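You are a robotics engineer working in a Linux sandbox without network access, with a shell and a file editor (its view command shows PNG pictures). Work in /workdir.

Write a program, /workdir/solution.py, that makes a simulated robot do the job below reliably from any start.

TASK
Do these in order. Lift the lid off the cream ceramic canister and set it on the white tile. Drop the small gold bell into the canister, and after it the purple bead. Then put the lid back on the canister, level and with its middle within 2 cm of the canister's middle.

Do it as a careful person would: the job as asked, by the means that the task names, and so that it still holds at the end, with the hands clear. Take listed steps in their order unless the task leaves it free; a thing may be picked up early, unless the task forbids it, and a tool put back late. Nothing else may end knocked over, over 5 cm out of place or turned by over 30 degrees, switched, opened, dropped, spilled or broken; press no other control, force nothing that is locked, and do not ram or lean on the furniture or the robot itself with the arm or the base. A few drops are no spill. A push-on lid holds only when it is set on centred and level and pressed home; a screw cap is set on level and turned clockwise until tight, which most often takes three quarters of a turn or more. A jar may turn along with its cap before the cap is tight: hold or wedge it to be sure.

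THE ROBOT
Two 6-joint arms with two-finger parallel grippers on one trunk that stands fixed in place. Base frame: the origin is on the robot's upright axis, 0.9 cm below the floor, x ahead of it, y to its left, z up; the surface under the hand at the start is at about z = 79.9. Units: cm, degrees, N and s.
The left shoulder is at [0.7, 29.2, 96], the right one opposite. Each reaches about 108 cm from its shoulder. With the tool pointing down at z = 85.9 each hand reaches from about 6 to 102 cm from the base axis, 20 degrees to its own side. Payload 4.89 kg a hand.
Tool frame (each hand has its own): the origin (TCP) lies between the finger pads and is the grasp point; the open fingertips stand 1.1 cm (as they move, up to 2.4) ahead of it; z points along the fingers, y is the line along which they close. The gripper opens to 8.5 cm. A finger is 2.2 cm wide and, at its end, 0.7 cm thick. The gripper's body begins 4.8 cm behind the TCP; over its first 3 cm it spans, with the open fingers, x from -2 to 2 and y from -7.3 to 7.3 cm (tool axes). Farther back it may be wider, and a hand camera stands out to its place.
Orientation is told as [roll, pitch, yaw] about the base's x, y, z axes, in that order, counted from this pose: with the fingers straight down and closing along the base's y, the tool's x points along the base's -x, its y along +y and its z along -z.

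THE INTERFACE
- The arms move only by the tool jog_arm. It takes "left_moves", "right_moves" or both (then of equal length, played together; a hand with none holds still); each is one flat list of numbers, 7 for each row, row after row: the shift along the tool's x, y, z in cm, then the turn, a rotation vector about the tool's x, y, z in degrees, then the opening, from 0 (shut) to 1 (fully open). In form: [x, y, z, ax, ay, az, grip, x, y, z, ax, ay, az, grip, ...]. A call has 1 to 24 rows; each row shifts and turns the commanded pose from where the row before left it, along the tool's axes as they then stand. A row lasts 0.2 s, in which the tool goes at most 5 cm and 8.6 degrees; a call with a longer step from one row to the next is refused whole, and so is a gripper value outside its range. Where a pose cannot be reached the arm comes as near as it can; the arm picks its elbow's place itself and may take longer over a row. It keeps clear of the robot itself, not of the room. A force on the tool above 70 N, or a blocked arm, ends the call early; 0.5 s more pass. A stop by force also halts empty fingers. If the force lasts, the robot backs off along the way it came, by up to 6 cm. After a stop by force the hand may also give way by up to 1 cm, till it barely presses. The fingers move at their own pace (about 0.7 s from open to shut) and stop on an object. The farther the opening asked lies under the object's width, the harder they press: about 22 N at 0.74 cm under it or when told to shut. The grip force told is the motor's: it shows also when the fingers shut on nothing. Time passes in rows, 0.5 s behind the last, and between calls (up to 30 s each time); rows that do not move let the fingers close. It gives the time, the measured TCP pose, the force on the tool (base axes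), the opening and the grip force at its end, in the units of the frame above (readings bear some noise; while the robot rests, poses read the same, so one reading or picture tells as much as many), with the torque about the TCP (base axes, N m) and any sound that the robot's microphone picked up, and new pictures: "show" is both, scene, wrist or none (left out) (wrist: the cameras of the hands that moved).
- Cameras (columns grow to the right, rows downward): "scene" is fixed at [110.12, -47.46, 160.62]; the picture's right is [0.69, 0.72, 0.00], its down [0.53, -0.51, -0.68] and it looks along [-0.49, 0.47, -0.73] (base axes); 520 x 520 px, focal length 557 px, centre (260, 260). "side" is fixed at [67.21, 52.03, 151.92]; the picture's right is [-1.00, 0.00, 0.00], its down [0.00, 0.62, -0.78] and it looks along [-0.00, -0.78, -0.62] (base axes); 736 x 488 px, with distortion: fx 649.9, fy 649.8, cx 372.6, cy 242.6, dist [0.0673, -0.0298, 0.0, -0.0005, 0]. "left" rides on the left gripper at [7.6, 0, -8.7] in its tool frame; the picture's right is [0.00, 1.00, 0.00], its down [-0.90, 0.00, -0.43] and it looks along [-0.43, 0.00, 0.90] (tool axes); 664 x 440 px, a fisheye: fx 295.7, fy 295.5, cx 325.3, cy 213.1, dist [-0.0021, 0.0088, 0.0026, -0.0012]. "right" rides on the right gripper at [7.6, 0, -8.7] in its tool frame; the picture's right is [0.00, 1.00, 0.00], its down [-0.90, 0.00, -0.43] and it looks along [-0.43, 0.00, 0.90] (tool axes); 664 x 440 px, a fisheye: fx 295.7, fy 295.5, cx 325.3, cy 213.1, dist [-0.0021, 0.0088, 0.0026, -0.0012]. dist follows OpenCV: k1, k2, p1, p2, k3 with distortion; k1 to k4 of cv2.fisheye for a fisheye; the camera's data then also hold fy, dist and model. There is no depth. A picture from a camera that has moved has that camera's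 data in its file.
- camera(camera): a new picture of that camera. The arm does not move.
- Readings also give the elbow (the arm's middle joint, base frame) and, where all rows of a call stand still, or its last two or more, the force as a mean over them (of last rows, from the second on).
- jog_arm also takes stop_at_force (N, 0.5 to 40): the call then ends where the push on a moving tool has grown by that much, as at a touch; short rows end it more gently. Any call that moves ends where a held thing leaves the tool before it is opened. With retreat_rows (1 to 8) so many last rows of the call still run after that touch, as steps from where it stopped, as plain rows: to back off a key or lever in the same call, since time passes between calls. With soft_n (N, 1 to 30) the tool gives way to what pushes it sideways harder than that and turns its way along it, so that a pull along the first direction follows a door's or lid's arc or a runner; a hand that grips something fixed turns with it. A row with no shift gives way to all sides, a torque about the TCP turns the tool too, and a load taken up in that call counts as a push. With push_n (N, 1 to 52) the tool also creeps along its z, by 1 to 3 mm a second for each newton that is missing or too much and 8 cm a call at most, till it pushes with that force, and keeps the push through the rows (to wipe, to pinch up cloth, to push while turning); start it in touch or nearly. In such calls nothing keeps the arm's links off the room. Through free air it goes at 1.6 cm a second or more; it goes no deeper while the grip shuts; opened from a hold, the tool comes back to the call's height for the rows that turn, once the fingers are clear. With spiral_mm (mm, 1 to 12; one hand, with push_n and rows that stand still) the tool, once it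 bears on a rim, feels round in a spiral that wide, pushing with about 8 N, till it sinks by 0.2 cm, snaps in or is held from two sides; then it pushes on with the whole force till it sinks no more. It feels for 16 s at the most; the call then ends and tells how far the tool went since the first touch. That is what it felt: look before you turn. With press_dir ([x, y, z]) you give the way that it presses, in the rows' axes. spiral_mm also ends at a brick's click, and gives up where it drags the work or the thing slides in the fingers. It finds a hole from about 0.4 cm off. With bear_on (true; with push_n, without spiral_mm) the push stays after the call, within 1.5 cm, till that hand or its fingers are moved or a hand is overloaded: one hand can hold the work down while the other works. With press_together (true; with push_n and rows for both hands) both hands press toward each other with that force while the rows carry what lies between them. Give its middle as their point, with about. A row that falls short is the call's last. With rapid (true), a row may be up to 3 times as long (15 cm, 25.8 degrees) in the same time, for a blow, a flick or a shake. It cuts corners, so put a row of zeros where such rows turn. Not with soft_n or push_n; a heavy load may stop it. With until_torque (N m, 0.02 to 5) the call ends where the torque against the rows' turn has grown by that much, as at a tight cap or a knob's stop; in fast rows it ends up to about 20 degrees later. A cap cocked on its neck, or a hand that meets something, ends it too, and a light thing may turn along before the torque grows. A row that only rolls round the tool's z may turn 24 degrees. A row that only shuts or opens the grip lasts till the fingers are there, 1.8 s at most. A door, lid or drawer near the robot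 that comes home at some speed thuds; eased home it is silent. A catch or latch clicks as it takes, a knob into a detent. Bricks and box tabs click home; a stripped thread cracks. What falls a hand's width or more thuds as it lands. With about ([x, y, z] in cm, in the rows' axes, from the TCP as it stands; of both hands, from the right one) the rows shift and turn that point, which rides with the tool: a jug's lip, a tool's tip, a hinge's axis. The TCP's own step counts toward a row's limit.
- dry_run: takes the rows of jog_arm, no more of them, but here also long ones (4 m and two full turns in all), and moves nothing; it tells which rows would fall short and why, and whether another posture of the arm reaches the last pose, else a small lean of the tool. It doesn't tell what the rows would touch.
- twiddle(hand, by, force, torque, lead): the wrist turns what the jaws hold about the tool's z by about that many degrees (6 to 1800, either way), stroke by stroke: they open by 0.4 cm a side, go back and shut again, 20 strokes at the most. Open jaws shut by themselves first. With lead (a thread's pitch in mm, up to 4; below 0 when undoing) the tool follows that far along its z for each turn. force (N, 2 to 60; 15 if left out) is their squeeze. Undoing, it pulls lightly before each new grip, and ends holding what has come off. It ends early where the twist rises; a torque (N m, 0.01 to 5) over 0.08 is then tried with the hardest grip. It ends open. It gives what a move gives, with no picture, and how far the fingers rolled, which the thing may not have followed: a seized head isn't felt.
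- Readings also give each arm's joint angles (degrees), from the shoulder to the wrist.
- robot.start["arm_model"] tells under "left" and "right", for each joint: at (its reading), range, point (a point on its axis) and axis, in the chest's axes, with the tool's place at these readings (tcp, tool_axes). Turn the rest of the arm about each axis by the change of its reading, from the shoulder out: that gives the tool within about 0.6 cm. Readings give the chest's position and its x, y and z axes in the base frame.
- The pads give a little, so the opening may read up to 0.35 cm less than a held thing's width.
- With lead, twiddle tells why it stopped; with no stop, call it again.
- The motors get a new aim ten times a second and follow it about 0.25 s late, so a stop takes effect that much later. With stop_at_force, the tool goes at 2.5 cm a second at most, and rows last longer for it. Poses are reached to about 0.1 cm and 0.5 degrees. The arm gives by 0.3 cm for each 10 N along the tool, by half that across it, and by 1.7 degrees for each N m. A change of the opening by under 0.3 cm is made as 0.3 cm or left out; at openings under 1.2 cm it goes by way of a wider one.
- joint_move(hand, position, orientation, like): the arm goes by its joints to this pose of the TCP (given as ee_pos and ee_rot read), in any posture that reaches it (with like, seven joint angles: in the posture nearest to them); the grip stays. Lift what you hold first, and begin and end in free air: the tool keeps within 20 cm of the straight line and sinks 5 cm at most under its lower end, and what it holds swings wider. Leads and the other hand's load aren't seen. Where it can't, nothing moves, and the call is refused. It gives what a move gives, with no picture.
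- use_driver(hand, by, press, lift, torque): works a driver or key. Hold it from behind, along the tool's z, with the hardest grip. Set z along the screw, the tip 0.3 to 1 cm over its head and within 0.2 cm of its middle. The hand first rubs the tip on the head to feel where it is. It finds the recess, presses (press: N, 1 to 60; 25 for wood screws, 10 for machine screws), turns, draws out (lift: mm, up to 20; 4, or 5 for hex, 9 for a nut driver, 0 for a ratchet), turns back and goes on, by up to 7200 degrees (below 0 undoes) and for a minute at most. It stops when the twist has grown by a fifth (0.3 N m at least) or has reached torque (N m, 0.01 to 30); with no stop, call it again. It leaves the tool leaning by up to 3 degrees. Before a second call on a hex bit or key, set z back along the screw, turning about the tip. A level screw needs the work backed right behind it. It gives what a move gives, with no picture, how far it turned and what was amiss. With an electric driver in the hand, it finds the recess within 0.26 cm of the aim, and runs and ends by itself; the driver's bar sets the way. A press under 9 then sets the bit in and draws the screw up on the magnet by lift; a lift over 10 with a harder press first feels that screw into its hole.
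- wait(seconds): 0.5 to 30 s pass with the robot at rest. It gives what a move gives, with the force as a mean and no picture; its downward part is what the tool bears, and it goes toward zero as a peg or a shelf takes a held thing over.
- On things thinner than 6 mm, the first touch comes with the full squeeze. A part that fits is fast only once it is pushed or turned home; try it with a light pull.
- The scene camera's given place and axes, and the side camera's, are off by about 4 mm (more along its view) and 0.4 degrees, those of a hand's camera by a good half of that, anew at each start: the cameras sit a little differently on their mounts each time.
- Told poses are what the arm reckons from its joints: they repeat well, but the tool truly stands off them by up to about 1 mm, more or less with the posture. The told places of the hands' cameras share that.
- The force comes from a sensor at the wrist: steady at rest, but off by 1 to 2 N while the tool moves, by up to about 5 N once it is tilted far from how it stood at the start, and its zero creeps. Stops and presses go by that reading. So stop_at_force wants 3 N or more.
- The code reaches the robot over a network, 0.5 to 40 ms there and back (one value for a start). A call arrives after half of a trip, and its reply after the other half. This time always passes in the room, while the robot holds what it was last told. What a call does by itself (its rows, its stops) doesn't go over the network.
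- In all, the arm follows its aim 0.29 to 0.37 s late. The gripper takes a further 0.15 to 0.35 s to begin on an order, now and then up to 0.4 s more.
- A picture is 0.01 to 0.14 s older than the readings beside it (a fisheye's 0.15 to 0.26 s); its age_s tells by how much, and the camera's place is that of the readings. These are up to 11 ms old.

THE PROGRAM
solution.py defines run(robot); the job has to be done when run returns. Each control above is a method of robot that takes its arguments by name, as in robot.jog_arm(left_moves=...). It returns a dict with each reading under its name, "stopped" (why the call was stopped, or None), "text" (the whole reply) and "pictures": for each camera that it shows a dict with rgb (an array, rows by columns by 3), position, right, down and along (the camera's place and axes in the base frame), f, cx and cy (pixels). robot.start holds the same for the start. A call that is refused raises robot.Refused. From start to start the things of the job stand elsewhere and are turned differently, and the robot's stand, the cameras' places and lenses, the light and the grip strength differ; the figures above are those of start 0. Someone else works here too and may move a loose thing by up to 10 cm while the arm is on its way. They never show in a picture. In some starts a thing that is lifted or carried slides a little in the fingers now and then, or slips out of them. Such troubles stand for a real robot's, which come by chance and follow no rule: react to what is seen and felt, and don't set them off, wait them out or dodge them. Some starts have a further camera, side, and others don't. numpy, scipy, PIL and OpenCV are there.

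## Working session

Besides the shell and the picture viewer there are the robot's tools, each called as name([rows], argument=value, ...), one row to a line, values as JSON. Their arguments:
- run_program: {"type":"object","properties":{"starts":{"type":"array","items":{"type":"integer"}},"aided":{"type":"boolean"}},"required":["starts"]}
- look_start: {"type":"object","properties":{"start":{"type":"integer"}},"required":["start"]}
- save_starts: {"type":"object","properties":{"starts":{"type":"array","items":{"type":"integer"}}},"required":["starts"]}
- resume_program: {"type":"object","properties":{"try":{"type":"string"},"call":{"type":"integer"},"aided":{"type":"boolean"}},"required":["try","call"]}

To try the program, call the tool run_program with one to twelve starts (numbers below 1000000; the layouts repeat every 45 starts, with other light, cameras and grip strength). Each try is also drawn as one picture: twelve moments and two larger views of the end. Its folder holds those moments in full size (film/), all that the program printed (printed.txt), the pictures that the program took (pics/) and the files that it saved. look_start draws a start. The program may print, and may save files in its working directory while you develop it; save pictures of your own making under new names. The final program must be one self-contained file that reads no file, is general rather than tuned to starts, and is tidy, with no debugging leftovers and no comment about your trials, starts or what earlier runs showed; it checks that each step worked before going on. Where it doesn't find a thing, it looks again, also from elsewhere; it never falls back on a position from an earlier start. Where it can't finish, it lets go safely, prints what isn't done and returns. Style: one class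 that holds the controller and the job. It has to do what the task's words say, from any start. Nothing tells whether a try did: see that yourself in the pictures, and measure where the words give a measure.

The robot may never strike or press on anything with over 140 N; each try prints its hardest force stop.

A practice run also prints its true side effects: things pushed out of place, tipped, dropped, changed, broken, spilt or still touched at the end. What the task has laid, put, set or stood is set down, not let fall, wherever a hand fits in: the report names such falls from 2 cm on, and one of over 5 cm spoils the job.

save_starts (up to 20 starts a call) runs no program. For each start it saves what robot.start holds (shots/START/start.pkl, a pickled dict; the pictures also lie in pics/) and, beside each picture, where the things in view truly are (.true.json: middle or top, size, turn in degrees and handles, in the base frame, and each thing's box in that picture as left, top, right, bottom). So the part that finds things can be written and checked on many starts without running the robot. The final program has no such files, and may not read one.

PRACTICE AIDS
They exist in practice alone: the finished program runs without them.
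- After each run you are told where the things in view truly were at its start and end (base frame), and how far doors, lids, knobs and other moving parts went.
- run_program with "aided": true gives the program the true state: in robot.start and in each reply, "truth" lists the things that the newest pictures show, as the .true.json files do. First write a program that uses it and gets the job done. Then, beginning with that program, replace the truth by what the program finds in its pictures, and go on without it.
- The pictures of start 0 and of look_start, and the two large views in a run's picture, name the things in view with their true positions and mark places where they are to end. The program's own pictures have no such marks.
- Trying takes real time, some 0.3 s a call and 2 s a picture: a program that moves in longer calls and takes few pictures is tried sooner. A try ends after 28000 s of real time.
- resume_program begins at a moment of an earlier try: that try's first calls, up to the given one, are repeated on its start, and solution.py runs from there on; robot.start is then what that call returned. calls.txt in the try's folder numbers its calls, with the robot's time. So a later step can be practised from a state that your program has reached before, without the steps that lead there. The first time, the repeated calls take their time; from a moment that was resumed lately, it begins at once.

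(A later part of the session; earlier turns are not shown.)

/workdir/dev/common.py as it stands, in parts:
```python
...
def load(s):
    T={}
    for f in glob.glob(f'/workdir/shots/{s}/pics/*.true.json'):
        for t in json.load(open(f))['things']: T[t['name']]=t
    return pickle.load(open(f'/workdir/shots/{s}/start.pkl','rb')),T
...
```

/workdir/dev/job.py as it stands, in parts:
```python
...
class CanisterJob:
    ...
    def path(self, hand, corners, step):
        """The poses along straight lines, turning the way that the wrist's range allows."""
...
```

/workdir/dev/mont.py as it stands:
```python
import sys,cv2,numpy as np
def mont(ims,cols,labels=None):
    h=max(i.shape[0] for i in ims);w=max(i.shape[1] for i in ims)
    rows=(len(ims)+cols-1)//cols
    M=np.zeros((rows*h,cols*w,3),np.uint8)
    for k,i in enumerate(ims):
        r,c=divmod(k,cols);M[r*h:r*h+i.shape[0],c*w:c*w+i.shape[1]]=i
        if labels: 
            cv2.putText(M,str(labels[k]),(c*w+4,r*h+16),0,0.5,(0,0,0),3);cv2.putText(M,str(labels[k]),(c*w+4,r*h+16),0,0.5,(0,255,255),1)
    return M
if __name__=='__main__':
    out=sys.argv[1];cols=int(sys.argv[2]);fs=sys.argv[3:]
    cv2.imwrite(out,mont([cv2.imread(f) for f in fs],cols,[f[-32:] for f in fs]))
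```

```bash
cd /workdir && sed -n 420,1000p dev/job.py
```

```text
                if tilt <= 40 and self.reaches(hand, pose, 1.0):
                    self.grip(hand, FULL_WIDTH)
                    self.travel(hand, pose)
                    return self.look(hand)
        raise RuntimeError(f"the {hand} arm gets to no viewpoint")

    # ------------------------------------------------------------------ finding things

    @staticmethod
    def plane(middle, half, z, cell):
        """A level grid of points."""
        x, y = (np.arange(-h, h + cell / 2, cell) + m
                for m, h in zip(middle, np.broadcast_to(half, 2)))
        return np.stack(np.meshgrid(x, y, [z], indexing="ij"), -1)[:, :, 0]

    @staticmethod
    def ring_mean(layer, inner, outer, cell):
        count = int(outer / cell) + 1
        radius = cell * np.hypot(*np.mgrid[-count:count + 1, -count:count + 1])
        kernel = ((radius >= inner) & (radius <= outer)).astype(np.float32)
        return cv2.filter2D(layer, -1, kernel / kernel.sum())

    @staticmethod
    def creaminess(rgb):
        """Higher on the cream glaze than on wood, floor or the white tile."""
        return 3 * rgb[..., 1] - rgb[..., 0] - rgb[..., 2]

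    def outline_height(self, name):
        """The height of the edge or the middle by which a thing is found."""
        heights = {"canister": RIM_HEIGHT, "lid": self.lid_foot + LID_EDGE, "tile": TILE_HEIGHT}
        return self.table + {**heights, **BALL_MIDDLE}[name]

    def outline_evidence(self, name, view, clear, cell):
        """For each turn and cell: how much of the thing's bright outline shows around it."""
        pale = view[..., 2] if name == "tile" else self.creaminess(view)
        slope = np.array(np.gradient(cv2.GaussianBlur(pale, (0, 0), 1)))
        slope *= clear / np.sqrt((slope ** 2).sum(0) + 5.0 ** 2)
        count = int(1.5 * TILE_HALF / cell)
        x, y = cell * np.mgrid[-count:count + 1, -count:count + 1]

        def match(outside):
            kernel = np.array(np.gradient(np.clip(0.5 - outside / cell, 0, 1)), np.float32)
            kernel /= np.hypot(*kernel).sum()
            in_view = cv2.filter2D(clear, -1, np.hypot(*kernel))
            return sum(map(cv2.filter2D, slope, (-1, -1), kernel)) / np.maximum(in_view, 0.65)

        if name == "tile":
            return np.array([match(np.maximum(abs(x * c + y * s), abs(y * c - x * s)) - TILE_HALF)
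                             for c, s, _ in self.direction(np.arange(0, 90, 5))])
        hollow = -match(np.hypot(x, y) - RIM_RADIUS + WALL)
        if name == "lid":
            return (match(np.hypot(x, y) - LID_RADIUS) - np.maximum(hollow, 0))[None]
        return np.minimum(match(np.hypot(x, y) - RIM_RADIUS), hollow + 0.3)[None]

    def ball_evidence(self, name, view, clear, cell):
        """For each cell: how well a patch of the ball's colour and size lies on light ground."""
        logs = np.log(cv2.GaussianBlur(view, (0, 0), 0.08 / cell) + 12)
        red, green, blue = np.moveaxis(logs, -1, 0)
        ground = (clear > 0) & (red - blue > 0.15)
        if not ground.any():
            return 0 * clear
        if name == "bead":
            purple = blue - green
            colour = np.minimum(purple - 0.5 * np.median(purple[ground]) - 0.2, 2.5 * (red - green))
        else:
            yellow = green - blue - abs(red - green - 0.1)
            colour = np.minimum(yellow - np.median(yellow[ground]) - 0.08,
                                np.median(blue[ground]) - blue)
        colour = np.clip(colour / 0.2, 0, 1) * clear
        dark = (green < np.median(green[ground]) - 0.8) * clear
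        return (self.ring_mean(colour, 0, BALL_RADIUS, cell)
                - self.ring_mean(np.maximum(1.5 * colour, 0.8 * dark), 1.5, 2.2, cell))

    def top_view(self, picture, grid):
        """The picture laid onto a level grid, and where on it nothing is known to hide it."""
        return (self.sample(picture, picture["rgb"], grid),
                np.floor(self.sample(picture, picture["clear"], grid) + 0.01))

    def evidence(self, name, picture, grid):
        """Maps, up to 1, of how much the picture speaks for the thing at the grid's points."""
        view, clear = self.top_view(picture, grid)
        cell = grid[1, 0, 0] - grid[0, 0, 0]
        if name in BALL_MIDDLE:
            return self.ball_evidence(name, view, clear, cell)[None]
        return self.outline_evidence(name, view, cv2.erode(clear, np.ones((3, 3))), cell)

    def spot(self, name, pictures, z):
        """The place in the whole area on which the pictures agree best, and their evidence."""
        grid = self.plane(AREA_MIDDLE, AREA_HALF, z, 0.25)
        slack = cv2.getStructuringElement(cv2.MORPH_ELLIPSE, (7, 7))
        maps = [cv2.dilate(self.evidence(name, picture, grid).max(0), slack)
                for picture in pictures]
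        total = cv2.GaussianBlur((np.maximum(maps, 0) ** 3).sum(0), (0, 0), 1.5)
        for other, place in self.not_at:
            if other == name:
                total[np.linalg.norm(grid[..., :2] - place, axis=-1) < 2.0] *= 0.3
        best = np.unravel_index(total.argmax(), total.shape)
        return grid[best][:2], total[best]

    def spot_near(self, name, picture, place, within, z):
        """The best place within some cm of a given one, its evidence and the thing's turn."""
        grid = self.plane(place, within + 8.0, z, 0.1 if name in BALL_MIDDLE else 0.2)
        maps = self.evidence(name, picture, grid)
        maps *= np.linalg.norm(grid[..., :2] - place, axis=-1) <= within
        turn, *best = np.unravel_index(maps.argmax(), maps.shape)
        return grid[tuple(best)][:2], maps.max(), 90.0 * turn / len(maps)

    def fit_circle(self, picture, place, z, radius):
        """The middle (x, y, z) of a level round edge; its size in the picture gives the z."""
        spokes = self.direction(np.arange(0, 360, 3))
        radii = radius + np.arange(-0.7, 0.7, 0.02)
        points = np.array([*place, z]) + spokes[:, None] * radii[:, None]
        view, clear = self.top_view(picture, points)
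        pale = cv2.GaussianBlur(self.creaminess(view), (0, 0), sigmaX=3, sigmaY=0.6)
        fall = -np.gradient(pale, axis=1)
        usable = clear.all(1) & (fall.max(1) > 1.0)
        edge = points[np.arange(len(spokes)), fall.argmax(1), :2][usable]
        if len(edge) < 24:
            return np.array([*place, z])
        x, y, size = least_squares(
            lambda c: np.r_[np.linalg.norm(edge - c[:2], axis=1) - c[2], 0.3 * (c[2] - radius)],
            [*place, radius], loss="cauchy", f_scale=0.06).x
        return picture["position"] + ([x, y, z] - picture["position"]) * radius / size

    def see(self, name, picture, within=12.0):
        """Note where a close picture shows the thing. Gives how far that is from where it was
        thought to be; infinity if it doesn't show."""
        z = self.outline_height(name)
        place, evidence, turn = self.spot_near(name, picture, self.at[name], within, z)
        if evidence < SEEN[name]:
            return np.inf
        if name == "tile":
            self.tile_yaw = turn
        elif name not in BALL_MIDDLE:
            radius = LID_RADIUS if name == "lid" else RIM_RADIUS
            place = self.fit_circle(picture, place, z, radius)[:2]
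        moved, self.at[name] = np.linalg.norm(place - self.at[name]), place
        return moved

    def lid_rise(self, picture):
        """How much higher than thought the lid stands in a close picture."""
        z = self.outline_height("lid")
        return self.fit_circle(picture, self.at["lid"], z, LID_RADIUS)[2] - z

    def see_trinkets(self, picture, place):
        """Note the small things near a place: whatever stands out from the wood around it."""
        cell = 0.1
        grid = self.plane(place, 14.0, self.table + 1.0, cell)
        view, clear = self.top_view(picture, grid)
        logs = np.log(cv2.GaussianBlur(view, (0, 0), 1) + 12)
        warmth = logs[..., 0] - logs[..., 2]
        odd = np.clip(abs(warmth - np.median(warmth[clear > 0])) / 0.15 - 0.5, 0, 1) * clear
        merit = self.ring_mean(odd, 0, 0.8, cell) - 1.5 * self.ring_mean(odd, 1.3, 1.9, cell)
        self.trinkets = []
        while merit.max() > 0.4:
            found = grid[np.unravel_index(merit.argmax(), merit.shape)][:2]
            self.trinkets.append(found)
            merit[np.linalg.norm(grid[..., :2] - found, axis=-1) < 1.6] = 0

    def see_clutter(self, pictures):
        """Map the big things: where most cameras see something dark instead of table or floor."""
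        grid = self.plane(AREA_MIDDLE, AREA_HALF, self.table + 2.0, 1.0)
        votes = np.zeros(grid.shape[:2])
        for camera, picture in zip(self.cameras, pictures):
            view, clear = self.top_view(picture, grid)
            if clear.any():
                dark = view[..., 1] < 0.45 * np.percentile(view[..., 1][clear > 0], 75)
                votes += clear * np.where(dark, 1, -1) * (2.5 if camera in HANDS else 1)
        taken = ndimage.binary_opening(votes > 0, np.ones((3, 3)))
        self.clutter = ndimage.distance_transform_edt(~taken)

    def search(self, name, pictures, heights=None):
        """Find a thing anywhere, looking from further places if need be; gives its height."""
        heights = [self.outline_height(name)] if heights is None else heights
        middle = self.at.get("canister", np.array(AREA_MIDDLE))
        viewpoints = [] if self.held else [(-3, 13), (-3, -13), (2, 0), (-20, 10), (-20, -15)]
        while True:
            found = [self.spot(name, pictures, z) for z in heights]
            best = np.argmax([evidence for _, evidence in found])
            if found[best][1] > (0.25 if name in BALL_MIDDLE else 0.4):
                self.at[name] = found[best][0]
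                return heights[best]
            if not viewpoints:
                raise RuntimeError(f"the {name} is nowhere to be seen")
            place = middle + viewpoints.pop(0)
            pictures = [*pictures, self.overlook(self.nearer_hand(place), place, self.table + 22.0)]

    def close_in(self, name, approach):
        """Repeat an approach, which gives a picture, until the thing shows where it was aimed."""
        for _ in range(4):
            picture = approach()
            moved = self.see(name, picture)
            if moved < 1.5:
                return picture
            if moved == np.inf:
                self.not_at.append((name, self.at[name]))
                self.search(name, self.look_around())
        raise RuntimeError(f"the {name} is never where it seemed to be")

    # ------------------------------------------------------------------ planning

    def nearer_hand(self, place):
        return min(HANDS, key=lambda hand: np.linalg.norm(place - self.arms[hand]["base"][:2]))

    def leans(self, hand, place, liked_tilt, any_way=False):
        """Ways (cost, heading, tilt) to hold the hand over a place, the handiest first."""
        arm = self.arms[hand]
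        outward = np.degrees(np.arctan2(*(place - arm["base"][:2])[::-1]))
        turns = range(-175, 181, 5) if any_way else range(-60, 46, 5)
        tilts = np.arange(-15 if any_way else 20, 48 if any_way else 56, 2.5)
        return sorted((abs(tilt - liked_tilt) / 10 + abs(turn - 10) / 60,
                       outward - arm["side"] * turn, tilt) for turn in turns for tilt in tilts)

    def plan_lid(self, place, foot):
        """The (hand, heading, tilt) that takes the lid and sets it down there; None if none does."""
        ends = ((self.at["lid"], self.lid_foot), (place, foot))
        options = []
        for hand, arm in self.arms.items():
            farther = max(self.at["lid"], place, key=lambda p: np.linalg.norm(p - arm["base"][:2]))
            options += [(*lean, hand) for lean in self.leans(hand, farther, 22.5)]
        best, least = None, np.inf
        for cost, heading, tilt, hand in sorted(options):
            if cost >= least:
                break
            poses = [self.knob_pose(*end, heading, tilt) for end in ends]
            poses = [self.at_height(pose, z) for pose in poses
                     for z in np.linspace(pose[2], self.table + OVER_LID, 6)]
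            if self.reaches(hand, poses, 0.6):
                gap = self.clearance(hand, poses, FULL_WIDTH, self.obstacles("lid"))
                cost += (3 * (not self.reaches(hand, poses, 1.3)) + 6 * max(0, 1.3 - gap) ** 2
                         + self.crowding(hand, poses, FULL_WIDTH))
                if gap > 0.2 and cost < least:
                    best, least = (hand, heading, tilt), cost
        return best

    def plan_drop(self, hand):
        """The pose over the canister that the hand gets to most handily; None if there is none."""
        here, options = self.pose(hand), []
        for cost, heading, tilt in self.leans(hand, self.at["canister"], 22.5):
            pose = self.pinch_pose(self.at["canister"], self.table, BALL_RADIUS, heading, tilt)
            pose = self.at_height(pose, self.table + OVER_RIM)
            if self.reaches(hand, pose, 1.3):
                options.append((cost + len(self.path(hand, [here, pose], np.inf)) / 8, pose))
        return min(options, key=lambda option: option[0], default=(0, None))[1]

    def plan_pick(self, name, hands, limit=np.inf):
        """The best (hand, opening, pinch pose, pose in free air) for a ball; None if each way
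        costs more than the limit. Of equal ways, that of the first hand is taken."""
        place, tubes = self.at[name], self.obstacles(name)
        ground = self.table + TILE_HEIGHT * (self.off_tile(place) < 0)
        options = sorted((cost + 0.5 * hands.index(hand), heading, tilt, hand) for hand in hands
                         for cost, heading, tilt in self.leans(hand, place, 17.5, any_way=True))
        best = None
        for cost, heading, tilt, hand in options:
            if cost >= limit:
                break
            pinch = self.pinch_pose(place, ground, BALL_MIDDLE[name], heading, tilt)
            if not self.reaches(hand, pinch, 0.6) or self.crowding(hand, pinch, FULL_WIDTH) > 3:
                continue
            rise = self.table + OVER_RIM - pinch[2]
            back = -np.tan(np.radians(tilt)) * self.direction(heading)
            for narrow, opening in enumerate(BALL_OPENINGS):
                if self.clearance(hand, pinch, opening, tubes) < 0.1:
                    continue
                for slant in (0.0, 0.5):
                    poses = np.linspace(pinch, self.shifted(pinch, rise * (UP[:3] + slant * back)), 9)
                    if self.reaches(hand, poses, 0.6):
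                        gap = self.clearance(hand, poses, opening, tubes)
                        total = (cost + 1.5 * narrow + 0.2 * slant + 6 * max(0, 1.3 - gap) ** 2
                                 + 1.5 * self.crowding(hand, poses, opening))
                        if gap > 0.1 and total < limit:
                            best, limit = (hand, opening, pinch, poses[-1]), total
        return best

    def plan_room(self, name):
        """A free place near the canister where it would be out of the way to a ball, or None."""
        home = self.at["canister"]
        span = [place[1] for place in self.at.values()]
        others = [self.at[name], *(place for place in self.trinkets
                                   if np.linalg.norm(place - home) > RIM_RADIUS + 1.0)]
        for distance in (4.0, 7.0, 10.0, 13.0):
            for heading in (180, 155, 205, 130, 230):
                way = home + np.linspace(2, distance, 6)[:, None] * self.direction(heading)[:2]
                gap = min(min(map(self.off_tile, way)),
                          np.linalg.norm(way[:, None] - others, axis=-1).min() - BALL_RADIUS)
                if gap > RIM_RADIUS + 0.8 and min(span) - 0.1 < way[-1, 1] < max(span) + 0.1:
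                    self.at["canister"] = way[-1]
                    roomy = self.plan_pick(name, self.hands_for(name), EASY_PICK)
                    self.at["canister"] = home
                    if roomy:
                        return way[-1]
        return None

    def hands_for(self, name, first=None):
        """The hands that can bring a ball to the canister, the given or the nearer one first."""
        first = first or self.nearer_hand(self.at[name])
        return [hand for hand in sorted(HANDS, key=first.__ne__) if self.plan_drop(hand) is not None]

    # ------------------------------------------------------------------ the lid

    def find_lid(self):
        """Find the lid, on the canister or down on the tile or table, then canister and tile."""
        pictures = self.look_around()
        feet = np.array([TILE_HEIGHT / 2, LID_FOOT["canister"]])
        if self.search("lid", pictures, self.table + feet + LID_EDGE) > self.table + RIM_HEIGHT:
            self.lid_foot, self.at["canister"] = LID_FOOT["canister"], self.at["lid"]
        else:
            self.lid_foot = TILE_HEIGHT * (self.off_tile(self.at["lid"]) < 0)
            self.search("canister", pictures)
        return pictures

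    def take_lid(self, hand, heading, tilt):
        """Grip the lid by its knob and lift it."""
        def knob():
            return self.knob_pose(self.at["lid"], self.lid_foot, heading, tilt)

        def approach():
            self.travel(hand, self.at_height(knob(), self.table + OVER_LID))
            return self.look(hand)

        picture = self.close_in("lid", approach)
        self.way_out[hand] = self.at_height(knob(), self.table + OVER_LID)
        if self.lid_foot == LID_FOOT["canister"]:
            self.at["canister"] = self.at["lid"]
        else:
            self.go(hand, self.way_out[hand], knob() + 4.0 * UP, stop_at_force=8)
            picture = self.look(hand)
            if self.see("lid", picture, within=2.0) > 1.5:
                raise RuntimeError("the lid has shifted")
        touch = knob() + (self.lid_rise(picture) - DOME_SLOPE) * UP
        self.opening[hand] = KNOB_OPENING
        self.go(hand, touch + 3.5 * UP)
        if self.touch_down(hand, touch, 0.7, 0.9) > 0.9:
            raise RuntimeError("the fingers met something above the lid")
        self.go(hand, self.at_height(touch, self.pose(hand)[2] + DOME_SLOPE))
        self.take_hold(hand, "lid")
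        self.go(hand, self.pose(hand) + 1.5 * UP, step=0.5)
        self.withdraw(hand)

    def look_with_lid(self, hand):
        """A picture with the held lid masked out, and the middle of its edge from the TCP."""
        picture, pose = self.look(hand), self.pose(hand)
        edge = pose[:3] - self.knob_pose(np.zeros(2), 0, *pose[3:])[:3]
        z = edge[2] + self.table + LID_EDGE
        place = self.spot_near("lid", picture, edge[:2], 1.5, z)[0]
        edge = self.fit_circle(picture, place, z, LID_RADIUS)
        outline = edge + (LID_RADIUS + 0.3) * self.direction(np.arange(0, 360, 10))
        cv2.fillPoly(picture["clear"], [self.project(picture, outline).round().astype(np.int32)], 0)
        return picture, edge - pose[:3]

    def set_lid(self, hand, place, foot):
        """Carry the held lid over a place, set it down there and let go."""
        def seat():
            edge = np.array([*place, self.table + foot + LID_EDGE])
            return np.r_[edge - self.look_with_lid(hand)[1], knob[3:]]

        knob = self.knob_pose(place, foot, *self.held[hand][2][3:])
        self.go(hand, self.at_height(knob, self.table + OVER_LID), step=2.0)
        self.way_out[hand] = self.at_height(knob, self.table + OVER_LID)
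        self.go(hand, knob + 2.5 * UP, stop_at_force=8)
        if self.touch_down(hand, seat(), 1.2, 0.9) > 1.6:
            raise RuntimeError("the lid met something on its way down")
        self.at["lid"], self.lid_foot = place, foot
        self.let_go(hand)
        self.go(hand, self.pose(hand) + 4.0 * UP, step=1.5)
        self.grip(hand, FULL_WIDTH)

    def fetch_lid(self, goal):
        """Lift the lid with a hand that also reaches the goal; gives that hand."""
        plan = self.plan_lid(self.at[goal], LID_FOOT[goal])
        if plan is None:
            raise RuntimeError(f"neither arm reaches both the lid and the {goal}")
        hand, *lean = plan

        def approach():
            pose = self.knob_pose(self.at[goal], LID_FOOT[goal], *lean)
            self.travel(hand, self.at_height(pose, self.table + OVER_LID))
            return self.look(hand)

        self.grip(hand, FULL_WIDTH)
        self.close_in(goal, approach)
        self.take_lid(hand, *lean)
        return hand

    def open_canister(self, again):
        """Lift the lid off, set it on the tile and see that it stands there."""
        if again:
            self.search("tile", self.find_lid())
        hand = self.fetch_lid("tile")
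        self.set_lid(hand, self.at["tile"], TILE_HEIGHT)
        self.withdraw(hand)
        picture = self.look(hand)
        if (self.see("lid", picture, within=2.0) + self.see("tile", picture, within=2.0) == np.inf
                or np.linalg.norm(self.at["lid"] - self.at["tile"]) > 1.3):
            raise RuntimeError("the lid is not on the middle of the tile")

    def close_canister(self, again):
        """Put the lid back and see that it has sunk into the rim, where it lies level."""
        def approach():
            pose = self.knob_pose(self.at["canister"], 0, *lean)
            pose = self.shifted(pose, -7.5 * self.direction(lean[0]))
            self.go(hand, self.at_height(pose, self.table + OVER_LID), step=2.0)
            return self.look_with_lid(hand)[0]

        if again:
            self.find_lid()
            if self.lid_foot == LID_FOOT["canister"]:
                self.open_canister(again)
        hand = self.fetch_lid("canister")
        lean = self.held[hand][2][3:]
        self.close_in("canister", approach)
        self.set_lid(hand, self.at["canister"], LID_FOOT["canister"])
        picture = self.look(hand)
        self.withdraw(hand)
        off = self.see("lid", picture, within=3.0)
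        if off > 0.6 or (off > 0.3 and self.lid_rise(picture) > 0.2):
            raise RuntimeError("the lid has not sunk into the rim")

    # ------------------------------------------------------------------ the open canister

    def over_canister(self, hand, camera=False):
        """Bring the fingers, or the hand's camera, over the open canister; gives the picture."""
        def approach():
            pose = self.plan_drop(hand)
            if pose is None:
                raise RuntimeError(f"the canister is out of the {hand} arm's reach")
            ahead = self.direction(pose[3])
            back = max(0.0, ahead @ self.axes(pose) @ CAMERA_PLACE) if camera else 0.0
            self.travel(hand, self.shifted(pose, -back * ahead))
            return self.look(hand)

        return self.close_in("canister", approach)

    def lies_inside(self, name, hand):
        """Look into the open canister for a ball."""
        self.grip(hand, FULL_WIDTH)
        picture = self.over_canister(hand, camera=True)
        z = self.outline_height(name) + 0.3
        return self.spot_near(name, picture, self.at["canister"], RIM_RADIUS - WALL, z)[1] > 0.25

    def move_canister(self, place):
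        """Take the open canister by its wall and carry it just over the table to a place."""
        hand = self.nearer_hand(max(place, self.at["canister"], key=np.linalg.norm))
        self.grip(hand, FULL_WIDTH)
        self.over_canister(hand, camera=True)
        for _, heading, tilt in self.leans(hand, self.at["canister"], 20):
            wall = (RIM_RADIUS - WALL / 2) * self.direction(heading + 90 * self.arms[hand]["side"])
            start, end = (self.pinch_pose(middle + wall[:2], self.table + RIM_HEIGHT - 2.6, 1.6,
                                          heading, tilt) for middle in (self.at["canister"], place))
            above = [self.at_height(pose, self.table + OVER_RIM) for pose in (start, end)]
            if self.reaches(hand, [start, end, *above], 0.6):
                break
        self.opening[hand] = WALL_OPENING
        self.travel(hand, above[0])
        self.way_out[hand] = above[0]
        self.go(hand, start, stop_at_force=6)
        self.take_hold(hand, "canister")
        self.go(hand, start + UP, end + UP, step=0.5, stop_at_force=15)
        self.at["canister"], self.way_out[hand] = place, above[1]
        self.touch_down(hand, end, 0.9, 0.8, force=8)
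        self.let_go(hand)
        self.withdraw(hand)

    def make_room(self, name):
        """Set the canister a little aside if that opens an easy way to the ball."""
        home = self.at["canister"]
        front = home - (9.0, 0.0)
        picture = self.overlook(self.nearer_hand(front), front - (3.0, 0.0), self.table + 22.0)
        self.see_trinkets(picture, front)
        place = self.plan_room(name)
        if place is not None:
            self.canister_home = home if self.canister_home is None else self.canister_home
            self.move_canister(place)

    def return_canister(self, _again):
        """Bring the canister back if it was set aside."""
        if self.canister_home is not None:
            self.move_canister(self.canister_home)
            self.canister_home = None

    # ------------------------------------------------------------------ bell and bead

    def take_ball(self, name):
        """Pinch the bell or the bead off the table; gives the hand that holds it."""
        def plan():
            found = self.plan_pick(name, self.hands_for(name, first=hand))
            if found is None:
                raise RuntimeError(f"no hand gets at the {name}")
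            return found

        def approach():
            nonlocal hand
            self.trinkets = []
            hand, _, _, free = plan()
            self.grip(hand, FULL_WIDTH)
            self.travel(hand, free)
            return self.look(hand)

        hand = None
        picture = self.close_in(name, approach)
        self.see("canister", picture)
        self.see_trinkets(picture, self.at[name])
        hand, opening, pinch, free = plan()
        near = pinch + (free - pinch) * 3.0 / (free - pinch)[2]
        self.opening[hand] = opening
        self.travel(hand, free)
        self.way_out[hand] = free
        self.go(hand, near, stop_at_force=8)
        planned = self.at[name]
        if self.see(name, self.look(hand), within=3.0) > 0.7:
            raise RuntimeError(f"the {name} has shifted")
        pinch = self.shifted(pinch, self.at[name] - planned)
        lift = (PAD_GAP + self.lowest_point(pinch[4], 2 * BALL_RADIUS)
                - self.lowest_point(pinch[4], opening))
        if self.touch_down(hand, pinch - lift * UP, 0.6, 0.9) > 0.55:
            raise RuntimeError(f"the fingers met something beside the {name}")
        self.go(hand, self.at_height(pinch, self.pose(hand)[2] + lift))
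        self.take_hold(hand, name)
        self.go(hand, near, step=1.0)
        self.withdraw(hand)
        return hand

    def drop_ball(self, name):
        """Drop the bell or the bead into the canister and see that it lies there."""
        if name in self.lifted and self.lies_inside(name, self.nearer_hand(self.at["canister"])):
            return
        pictures = self.look_around()
        self.search("canister", pictures)
        self.search(name, pictures)
        self.trinkets = []
        if self.plan_pick(name, self.hands_for(name), EASY_PICK + 1) is None:
            self.make_room(name)
        hand = self.take_ball(name)
        self.over_canister(hand)
        level = self.pinch_pose(self.at["canister"], self.table + RIM_HEIGHT, BALL_RADIUS,
                                *self.pose(hand)[3:])
        depth = max(depth for depth in np.arange(-1.5, 2.6, 0.5)
                    if self.clearance(hand, level - depth * UP, 3.3, self.obstacles()) > 0.8)
        self.way_out[hand] = self.at_height(level, self.table + OVER_RIM)
        self.go(hand, level + 1.5 * UP, level - depth * UP, stop_at_force=6)
        self.let_go(hand)
        self.withdraw(hand)
        if not self.lies_inside(name, hand):
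            raise RuntimeError(f"the {name} is not to be seen in the canister")

    # ------------------------------------------------------------------ the job

    def survey(self, again):
        """Find the closed canister, the tile, the table's height and what else stands about."""
        if again:
            pictures = self.look_around()
        else:
            for hand in HANDS:
                self.calibrate(hand, self.robot.start["pictures"][hand])
            pictures = [self.prepare(*item) for item in self.robot.start["pictures"].items()]
        edge = self.lid_foot + LID_EDGE
        self.at["lid"] = self.at["canister"] = np.array(AREA_MIDDLE)
        self.table = self.search("lid", pictures, TABLE_HEIGHTS + edge) - edge
        self.at["canister"] = self.at["lid"]
        close = self.overlook(self.nearer_hand(self.at["lid"]), self.at["lid"] - (3.0, 0.0),
                              TABLE_HEIGHTS.max() + OVER_LID)
        self.table = self.search("lid", [*pictures, close], TABLE_HEIGHTS + edge) - edge
        if self.see("lid", close) == np.inf:
            raise RuntimeError("the canister is not where it seemed to be")
        self.at["canister"] = self.at["lid"]
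        self.table += self.lid_rise(close)
        self.search("tile", [*pictures, close])
        self.see_clutter(pictures)

    def set_back(self, hand):
        """Set what the hand holds down where it came from; the canister, where it is."""
        name, pinch, free = self.held[hand]
        if name == "canister":
            self.way_out[hand] = self.at_height(self.pose(hand), free[2])
        else:
            self.withdraw(hand)
            self.way_out[hand] = free
            self.go(hand, free, step=2.0)
            self.move(hand, pinch + UP, stop_at_force=6)
        self.move(hand, self.at_height(self.pose(hand), self.table), step=0.2, stop_at_force=7)
```

```bash
cd /workdir && cat dev/wrap.py dev/common.py dev/t2.py dev/t1.py; ls runs runs/003_start1; cat shots/0/pics/*scene.true.json
```

```text
# ---------------------------------------------------------------- development wrapper
np.set_printoptions(precision=2, suppress=True, linewidth=200)
_N = {"lid": "canister lid", "canister": "canister", "tile": "fern tile", "bell": "jingle bell", "bead": "wooden bead", "thimble": "thimble"}


class _Spy:
    def __init__(s, r):
        s.r, s.start, s.Refused, s.T = r, r.start, r.Refused, {}
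        s.note(r.start)

    def note(s, x):
        for t in x.get("truth") or []:
            if t["name"] in _N.values():
                o = s.T.get(t["name"])
                if o is None or np.linalg.norm(np.subtract(o["centre"], t["centre"])) > 0.15 or abs(o["tilt"] - t["tilt"]) > 1:
                    print("        true", t["name"], t["centre"], "yaw", t["yaw"], "tilt", t["tilt"])
                s.T[t["name"]] = t

    def camera(s, **k):
        x = s.r.camera(**k)
        s.note(x)
        return x

    def wait(s, **k):
        return s.r.wait(**k)

    def jog_arm(s, **k):
        x = s.r.jog_arm(**k)
        h = "left" if "left_moves" in k else "right"
        heard = [l for l in x["text"].split("\n") if l.startswith("heard")]
        print("    .", x["clock"], h[0], x[h + "_ee_pos"], x[h + "_ee_rot"], "F", x[h + "_contact_force"], "w", x[h + "_width"], (x["stopped"] or "")[:110].replace("the force on the tool changed by as much as was asked", "TOUCH"), *heard)
        return x


def _log(name):
    f = getattr(CanisterJob, name)

    def g(self, *a, **k):
        args = [x for x in a if isinstance(x, str)]
        try:
            r = f(self, *a, **k)
        except RuntimeError as e:
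            print("!!", name, args, e)
            raise
        t = self.robot.T.get(_N.get(args[0])) if args else None
        extra = ""
        if t and name in ("see", "search"):
            extra = "ERR %s" % (self.at[args[0]] - t["centre"][:2])
        if name in ("touch_down", "survey") and "canister" in self.robot.T:
            extra = "tableERR %.2f" % (self.table - self.robot.T["canister"]["foot_top_z"][0])
        print("*", name, args, str(r).replace("np.float64", "").replace("np.float32", "").replace("array", "")[:150], extra)
        return r
    setattr(CanisterJob, name, g)


for _n in "survey search see spot_near fit_circle plan_lid plan_pick touch_down lid_in_hand look_inside see_trinkets".split():
    if hasattr(CanisterJob, _n):
        _log(_n)


def run(robot):
    j = CanisterJob(_Spy(robot))
    j.run()
    print("mount", j.mount_error)
import json,glob,pickle,os,numpy as np,cv2
from mont import mont
def load(s):
    T={}
    for f in glob.glob(f'/workdir/shots/{s}/pics/*.true.json'):
        for t in json.load(open(f))['things']: T[t['name']]=t
    return pickle.load(open(f'/workdir/shots/{s}/start.pkl','rb')),T
def proj(c,P):
    P=np.asarray(P,float);d=P-np.array(c['position'])
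    x=d@np.array(c['right']);y=d@np.array(c['down']);z=d@np.array(c['along'])
    if c.get('model')=='fisheye':
        r=np.hypot(x,y);th=np.arctan2(r,z);k=c['dist'];t2=th*th
        td=th*(1+t2*(k[0]+t2*(k[1]+t2*(k[2]+t2*k[3]))));a=x*td/np.maximum(r,1e-9);b=y*td/np.maximum(r,1e-9)
    else:
        z=np.maximum(z,1e-3);a=x/z;b=y/z
        if 'dist' in c:
            k1,k2,p1,p2,k3=c['dist'];r2=np.minimum(a*a+b*b,1.5);g=1+r2*(k1+r2*(k2+r2*k3))
            a,b=a*g+2*p1*a*b+p2*(r2+2*a*a),b*g+p1*(r2+2*b*b)+2*p2*a*b
    return np.stack([c['cx']+c['f']*a,c['cy']+c.get('fy',c['f'])*b],-1)
def rect(c,o,u,v,ur,vr,ppc,grid=0):
    U,V=np.meshgrid(np.arange(ur[0],ur[1],1/ppc),np.arange(vr[0],vr[1],1/ppc))
    q=proj(c,np.array(o)+U[...,None]*np.array(u)+V[...,None]*np.array(v)).astype(np.float32)
    im=cv2.remap(np.ascontiguousarray(c['rgb'][...,::-1]),q[...,0],q[...,1],cv2.INTER_CUBIC)
    return im
def grid(im,ur,vr,ppc,step):
    o=im.copy()
    for a in range(int(np.ceil(ur[0]/step)*step),int(ur[1]),step):
        x=int((a-ur[0])*ppc);cv2.line(o,(x,0),(x,o.shape[0]),(0,255,0),1)
    for a in range(int(np.ceil(vr[0]/step)*step),int(vr[1]),step):
        x=int((a-vr[0])*ppc);cv2.line(o,(0,x),(o.shape[1],x),(0,255,0),1)
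    o=cv2.addWeighted(o,.3,im,.7,0)
    for a in range(int(np.ceil(ur[0]/step)*step),int(ur[1]),step): cv2.putText(o,str(a),(int((a-ur[0])*ppc),o.shape[0]-4),0,.35,(0,0,255),1)
    for a in range(int(np.ceil(vr[0]/step)*step),int(vr[1]),step): cv2.putText(o,str(a),(0,int((a-vr[0])*ppc)),0,.35,(0,0,255),1)
    return o
def pic(path):
    c=json.load(open(path[:-4]+'.json'));c={k:(np.array(v) if isinstance(v,list) else v) for k,v in c.items()}
    c['rgb']=np.ascontiguousarray(cv2.imread(path)[...,::-1]);return c
from common import *
import job,time,types,sys
np.set_printoptions(precision=1,suppress=True)
def mk(s,side=True):
    d,T=load(s)
    if not side: del d['pictures']['side']
    J=job.CanisterJob(types.SimpleNamespace(start=d));J.table=T['canister']['foot_top_z'][0]
    for n,k in(('bell','jingle bell'),('bead','wooden bead'),('lid','canister'),('canister','canister'),('tile','fern tile')): J.at[n]=np.array(T[k]['centre'][:2])
    J.P=[J.prepare(*i) for i in d['pictures'].items()];J.see_clutter(J.P)
    J.tile_yaw=T['fern tile']['yaw'];return J
if __name__=='__main__':
  ims=[]
  for s in range(20):
    J=mk(s,s%2==0);t=time.time();h,a,b=J.plan_lid(J.at['tile'],.6)[:3];o='%d lid %s %.0f %.0f'%(s,h,a,b)
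    J.at['lid']=J.at['tile'];J.lid_foot=.6
    for n in('bell','bead'):
        if J.plan_pick(n,J.hands_for(n),job.EASY_PICK+1) is None:
            p=J.plan_room(n);o+=' ROOM %s'%(p if p is None else p-J.at['canister'])
            if p is not None: J.at['canister']=p
        h,w,a,b=J.plan_pick(n,J.hands_for(n));o+=' | %s %s w%.1f %s gap %.1f cr %.1f'%(n,h,w,a[3:],J.clearance(h,np.linspace(a,b,20),w,J.obstacles(n)),J.crowding(h,a,w))
    print(o,'%.1fs'%(time.time()-t))
    im=cv2.resize(np.dstack([np.clip(J.clutter*200,0,200).astype(np.uint8)]*3),None,fx=3,fy=3,interpolation=cv2.INTER_NEAREST)
    for n,r in(('canister',14),('tile',15),('bell',3),('bead',3)): c=J.at[n];cv2.circle(im,(int((c[1]+55)*3),int((c[0]-45)*3)),r,(0,120,0),1)
    ims.append(im)
  cv2.imwrite('m1.png',mont(ims,5,list(range(20))))
from common import *
import job,time,types
E=[];ims=[]
for s in range(20):
    d,T=load(s);J=job.CanisterJob(types.SimpleNamespace(start=d));t=time.time();J.survey();t=time.time()-t
    z0=T['canister']['foot_top_z'][0];e=lambda n,k:np.linalg.norm(J.at[n]-T[k]['centre'][:2])
    P=[J.prepare(c,p) for c,p in d['pictures'].items()];o=''
    for n,k in(('bell','jingle bell'),('bead','wooden bead'),('lid','canister'),('tile','fern tile')):
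        J.at[n],ev=J.spot(n,P,J.outline_height(n))
        g=J.plane(job.AREA_MIDDLE,job.AREA_HALF,J.outline_height(n),.25);near=np.linalg.norm(g[...,:2]-T[k]['centre'][:2],axis=-1)<2.5
        M=[J.evidence(n,p,g).max(0) for p in P]
        o+=' | %s %.1f %.2f '%(n,e(n,k),ev)+(' '.join('%d/%d'%(100*m[near].max(),100*m[~near].max()) for m in M) if n[0]=='b' else '')
    print(s,'%.1fs dz %.1f'%(t,J.table-z0),J.mount_error['left'].round(2),J.mount_error['right'].round(2),o)
    E.append([J.mount_error['left'],J.mount_error['right']])
print(np.mean(E,0),np.std(E,0))
runs:
002_start0
003_start1
003_start11
003_start16
003_start2
003_start3
003_start6

runs/003_start1:
calls.txt
film
film.png
pics
printed.txt
solution.py
{"time_s": 0.0, "things": [{"name": "canister lid", "centre": [91.5, -6.0, 91.3], "size": [9.3, 9.3, 3.8], "yaw": -5.0, "tilt": 0, "foot_top_z": [89.4, 93.2], "box": [350, 345, 418, 405]}, {"name": "fern tile", "centre": [85.3, -24.5, 80.2], "size": [10.0, 10.0, 0.6], "yaw": -159.0, "tilt": 0, "foot_top_z": [79.9, 80.5], "box": [215, 416, 305, 505]}, {"name": "jingle bell", "centre": [84.6, -12.2, 80.9], "size": [1.4, 1.2, 2.0], "yaw": 130.0, "tilt": 0, "foot_top_z": [79.9, 81.8], "box": [308, 394, 321, 407]}, {"name": "canister", "centre": [91.5, -6.0, 84.9], "size": [9.2, 9.2, 10.0], "yaw": -5.0, "tilt": 0, "foot_top_z": [79.9, 89.9], "box": [344, 377, 411, 435]}, {"name": "wooden bead", "centre": [79.6, -7.6, 80.7], "size": [1.6, 1.9, 1.6], "yaw": -120.0, "tilt": 0, "foot_top_z": [79.9, 81.5], "box": [306, 358, 317, 370]}, {"name": "chalk stick", "centre": [67.6, -49.2, 82.3], "size": [1.6, 1.6, 4.0], "yaw": 144.0, "tilt": 0, "foot_top_z": [80.3, 84.3], "box": [34, 469, 52, 491]}, {"name": "sewing cabinet lid", "centre": [78.6, -15.0, 79.0], "handles": [[52.5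, -34.2, 79.0]], "moves": "turns", "axis": [-1.0, 0.1, 0.0], "pivot": [105.7, 14.0, 77.9], "now": -0.0, "shut_open": [0.0, 180.0], "box": [29, 226, 519, 520]}]}
```

```bash
cd /workdir && sed -n 1000,1050p dev/job.py; ls shots/0/pics; ls runs/003_start1/pics
```

```text
    def recover(self):
        """After a mishap: let go safely and take the hands away, so that the cameras see all."""
        self.reading = self.robot.wait(seconds=1.0)
        for hand in list(self.held):
            if self.holds(hand):
                with suppress(RuntimeError, self.robot.Refused):
                    self.set_back(hand)
            self.let_go(hand)
        self.clear_away()

    def clear_away(self):
        for hand in HANDS:
            with suppress(RuntimeError, self.robot.Refused):
                self.withdraw(hand)
                self.park(hand)

    def attempt(self, what, step):
        for count in range(ATTEMPTS):
            try:
                step(count > 0)
                return True
            except (RuntimeError, self.robot.Refused) as trouble:
                print(f"Trying to {what}: {trouble}.")
                self.recover()
        return False

    def run(self):
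        steps = {"find the canister and the tile": self.survey,
                 "set the lid on the tile": self.open_canister,
                 "drop the bell in": lambda _again: self.drop_ball("bell"),
                 "drop the bead in": lambda _again: self.drop_ball("bead"),
                 "have the canister in its place": self.return_canister,
                 "put the lid back on": self.close_canister}
        left = list(steps)
        while left and self.attempt(left[0], steps[left[0]]):
            left.pop(0)
        self.clear_away()
        print("Not done: " + "; ".join(left) + "." if left else "The job is done.")


def run(robot):
    CanisterJob(robot).run()
000_left.json
000_left.png
000_left.true.json
000_right.json
000_right.png
000_right.true.json
000_scene.json
000_scene.png
000_scene.true.json
000_side.json
000_side.png
000_side.true.json
000_left.json
000_left.png
000_right.json
000_right.png
000_scene.json
000_scene.png
000_side.json
000_side.png
004_right.json
004_right.png
006_right.json
006_right.png
008_right.json
008_right.png
013_right.json
013_right.png
017_right.json
017_right.png
021_right.json
021_right.png
028_right.json
028_right.png
031_right.json
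031_right.png
032_scene.json
032_scene.png
033_right.json
033_right.png
034_left.json
034_left.png
035_side.json
035_side.png
039_left.json
039_left.png
043_left.json
043_left.png
053_left.json
053_left.png
060_left.json
060_left.png
061_scene.json
061_scene.png
062_right.json
062_right.png
063_left.json
063_left.png
064_side.json
064_side.png
066_left.json
066_left.png
070_left.json
070_left.png
080_left.json
080_left.png
087_left.json
087_left.png
091_right.json
091_right.png
094_right.json
094_right.png
098_right.json
098_right.png
103_right.json
103_right.png
107_right.json
107_right.png
114_right.json
114_right.png
```

View /workdir/dev/m1.png

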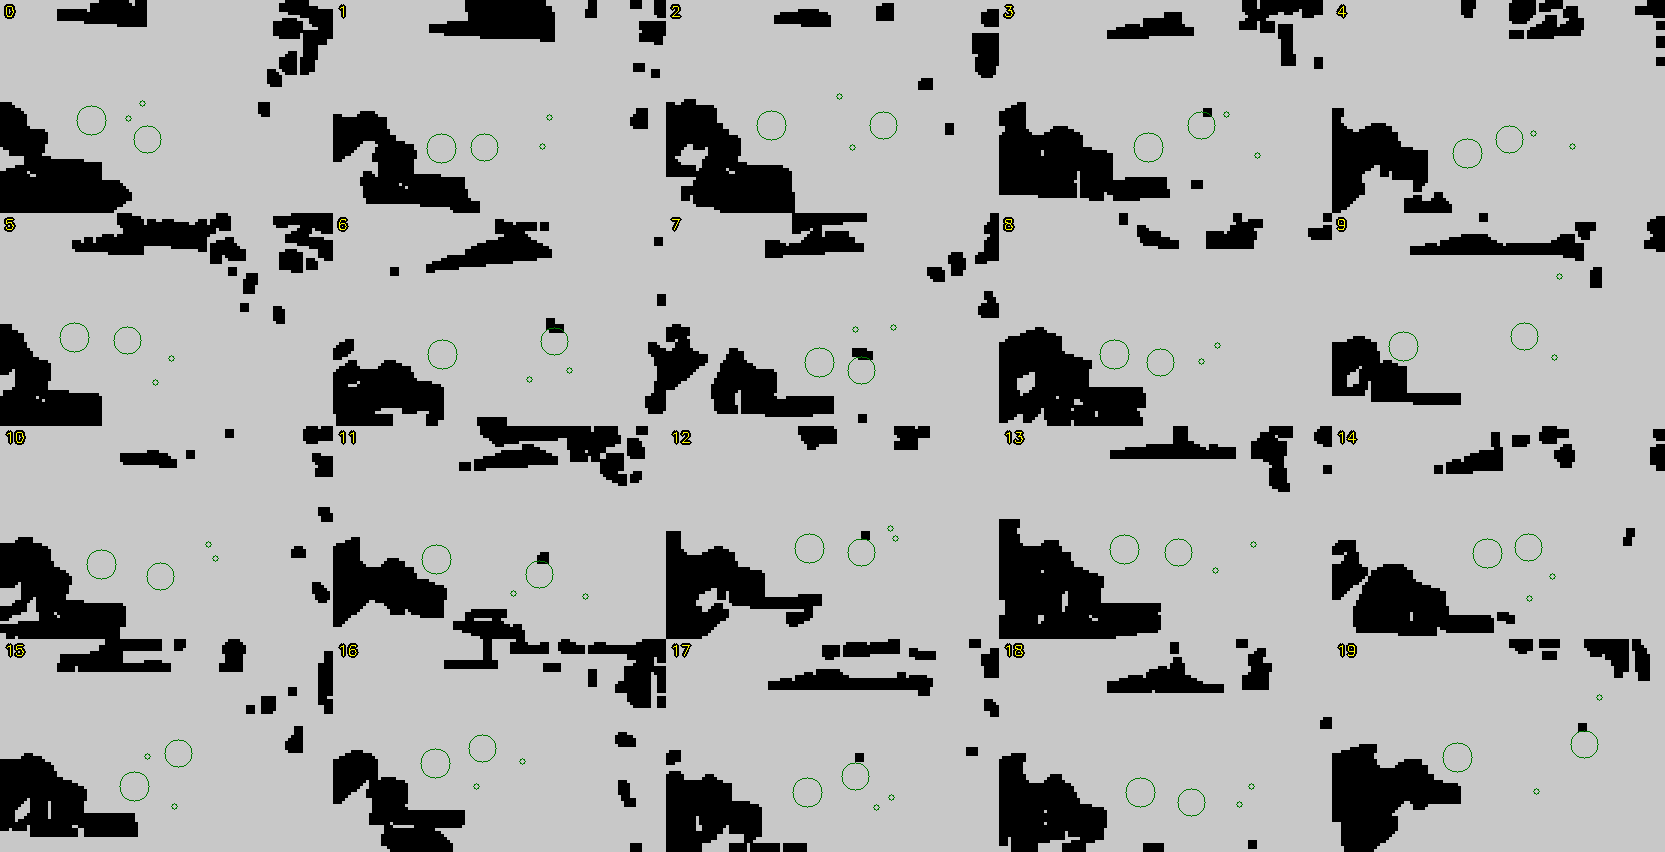

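View /workdir/runs/003_start16/film.png

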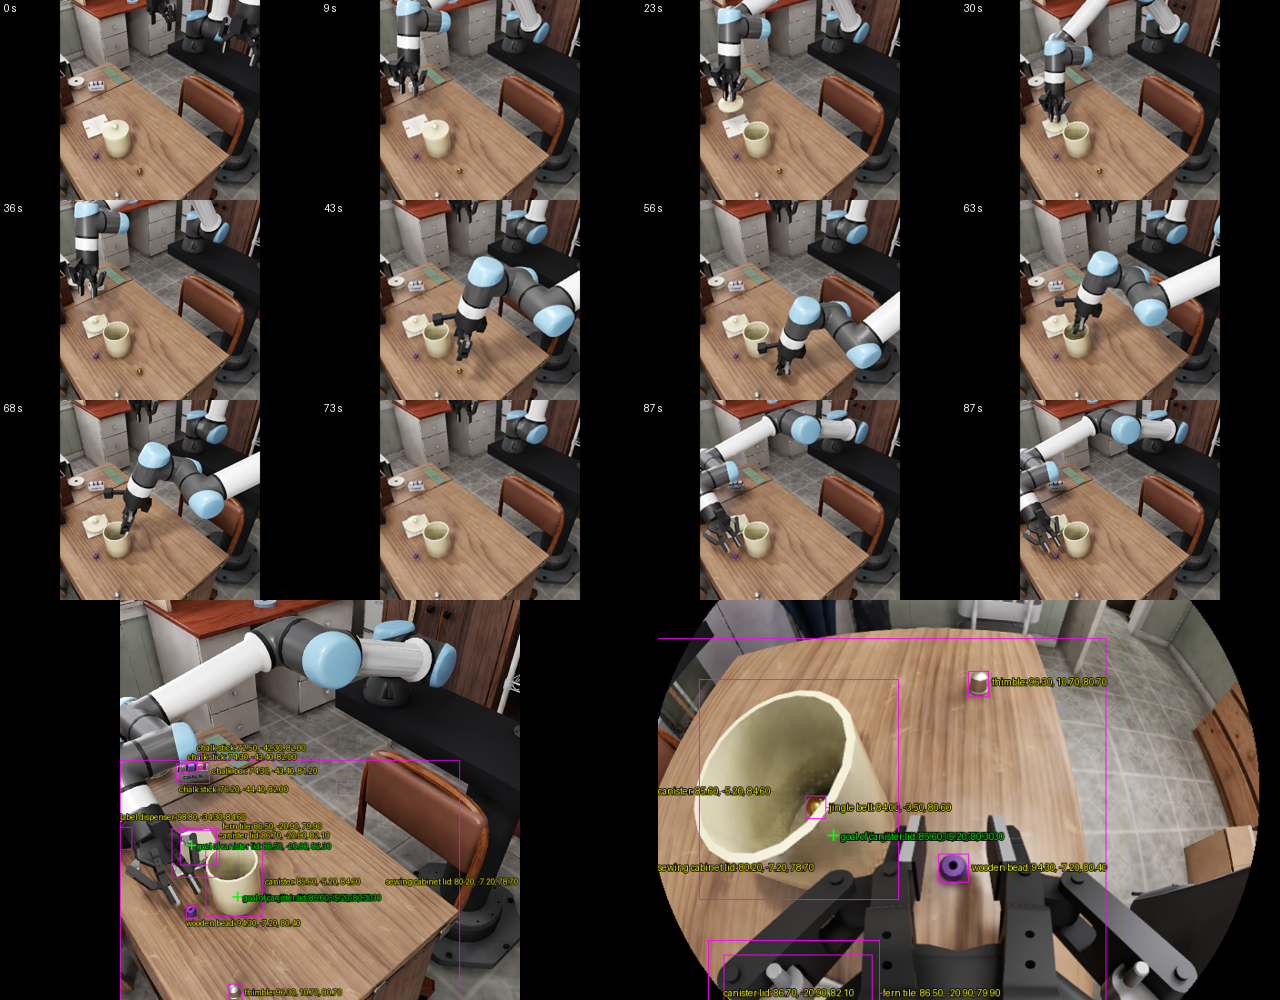

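```bash
cd /workdir/dev && python3 - <<'E'
from common import *
for s in range(20):
    d,T=load(s);t=np.array(T['fern tile']['centre']);o=''
    for k,v in T.items():
        if k in('label dispenser',) or 'caddy' in k: o+=' | %s %s %s y%s'%(k,(np.array(v['centre'])-t).round(1),v.get('size'),v.get('yaw'))
    print(s,t,o)
print(set(k for s in range(20) for k in load(s)[1]))
E
python3 - <<'E'
import sys;sys.path.insert(0,'/workdir/dev')
from common import *
ims=[cv2.imread(f'/workdir/shots/{s}/pics/000_side.png') for s in (9,13,8,11)]
cv2.imwrite('/workdir/dev/m1.png',mont(ims,2,[9,13,8,11]))
E
```

```text
0 [ 85.3 -24.5  80.2] 
1 [ 94.5 -18.7  79.4] 
2 [ 86.8 -19.9  79.7] 
3 [94.2 -5.1 79.6] 
4 [ 96.3 -10.   78.7] 
5 [ 86.6 -30.2  79.8] 
6 [ 92.2 -18.6  79.9] 
7 [94.8 -3.9 79.7] 
8 [ 92.  -16.4  78.7] 
9 [ 89.5 -31.1  79.3] 
10 [ 91.3 -21.3  79.6] 
11 [ 89.5 -20.4  79.2] 
12 [85.8 -7.2 79.1] 
13 [ 86.1 -13.3  78.5] 
14 [87.6 -3.1 80.2] 
15 [ 94.  -10.1  79.2] 
16 [ 86.5 -20.9  79.9] 
17 [96.3 -8.  80.3] 
18 [96.1 -7.7 79. ] 
19 [ 84.5 -13.3  79.9] 
{'fern tile', 'canister lid', 'jingle bell', 'ribbon spool', 'chalk box', 'quilting ruler', 'wooden bead', 'chalk stick', 'canister', 'sewing cabinet lid', 'pin jar'}
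```

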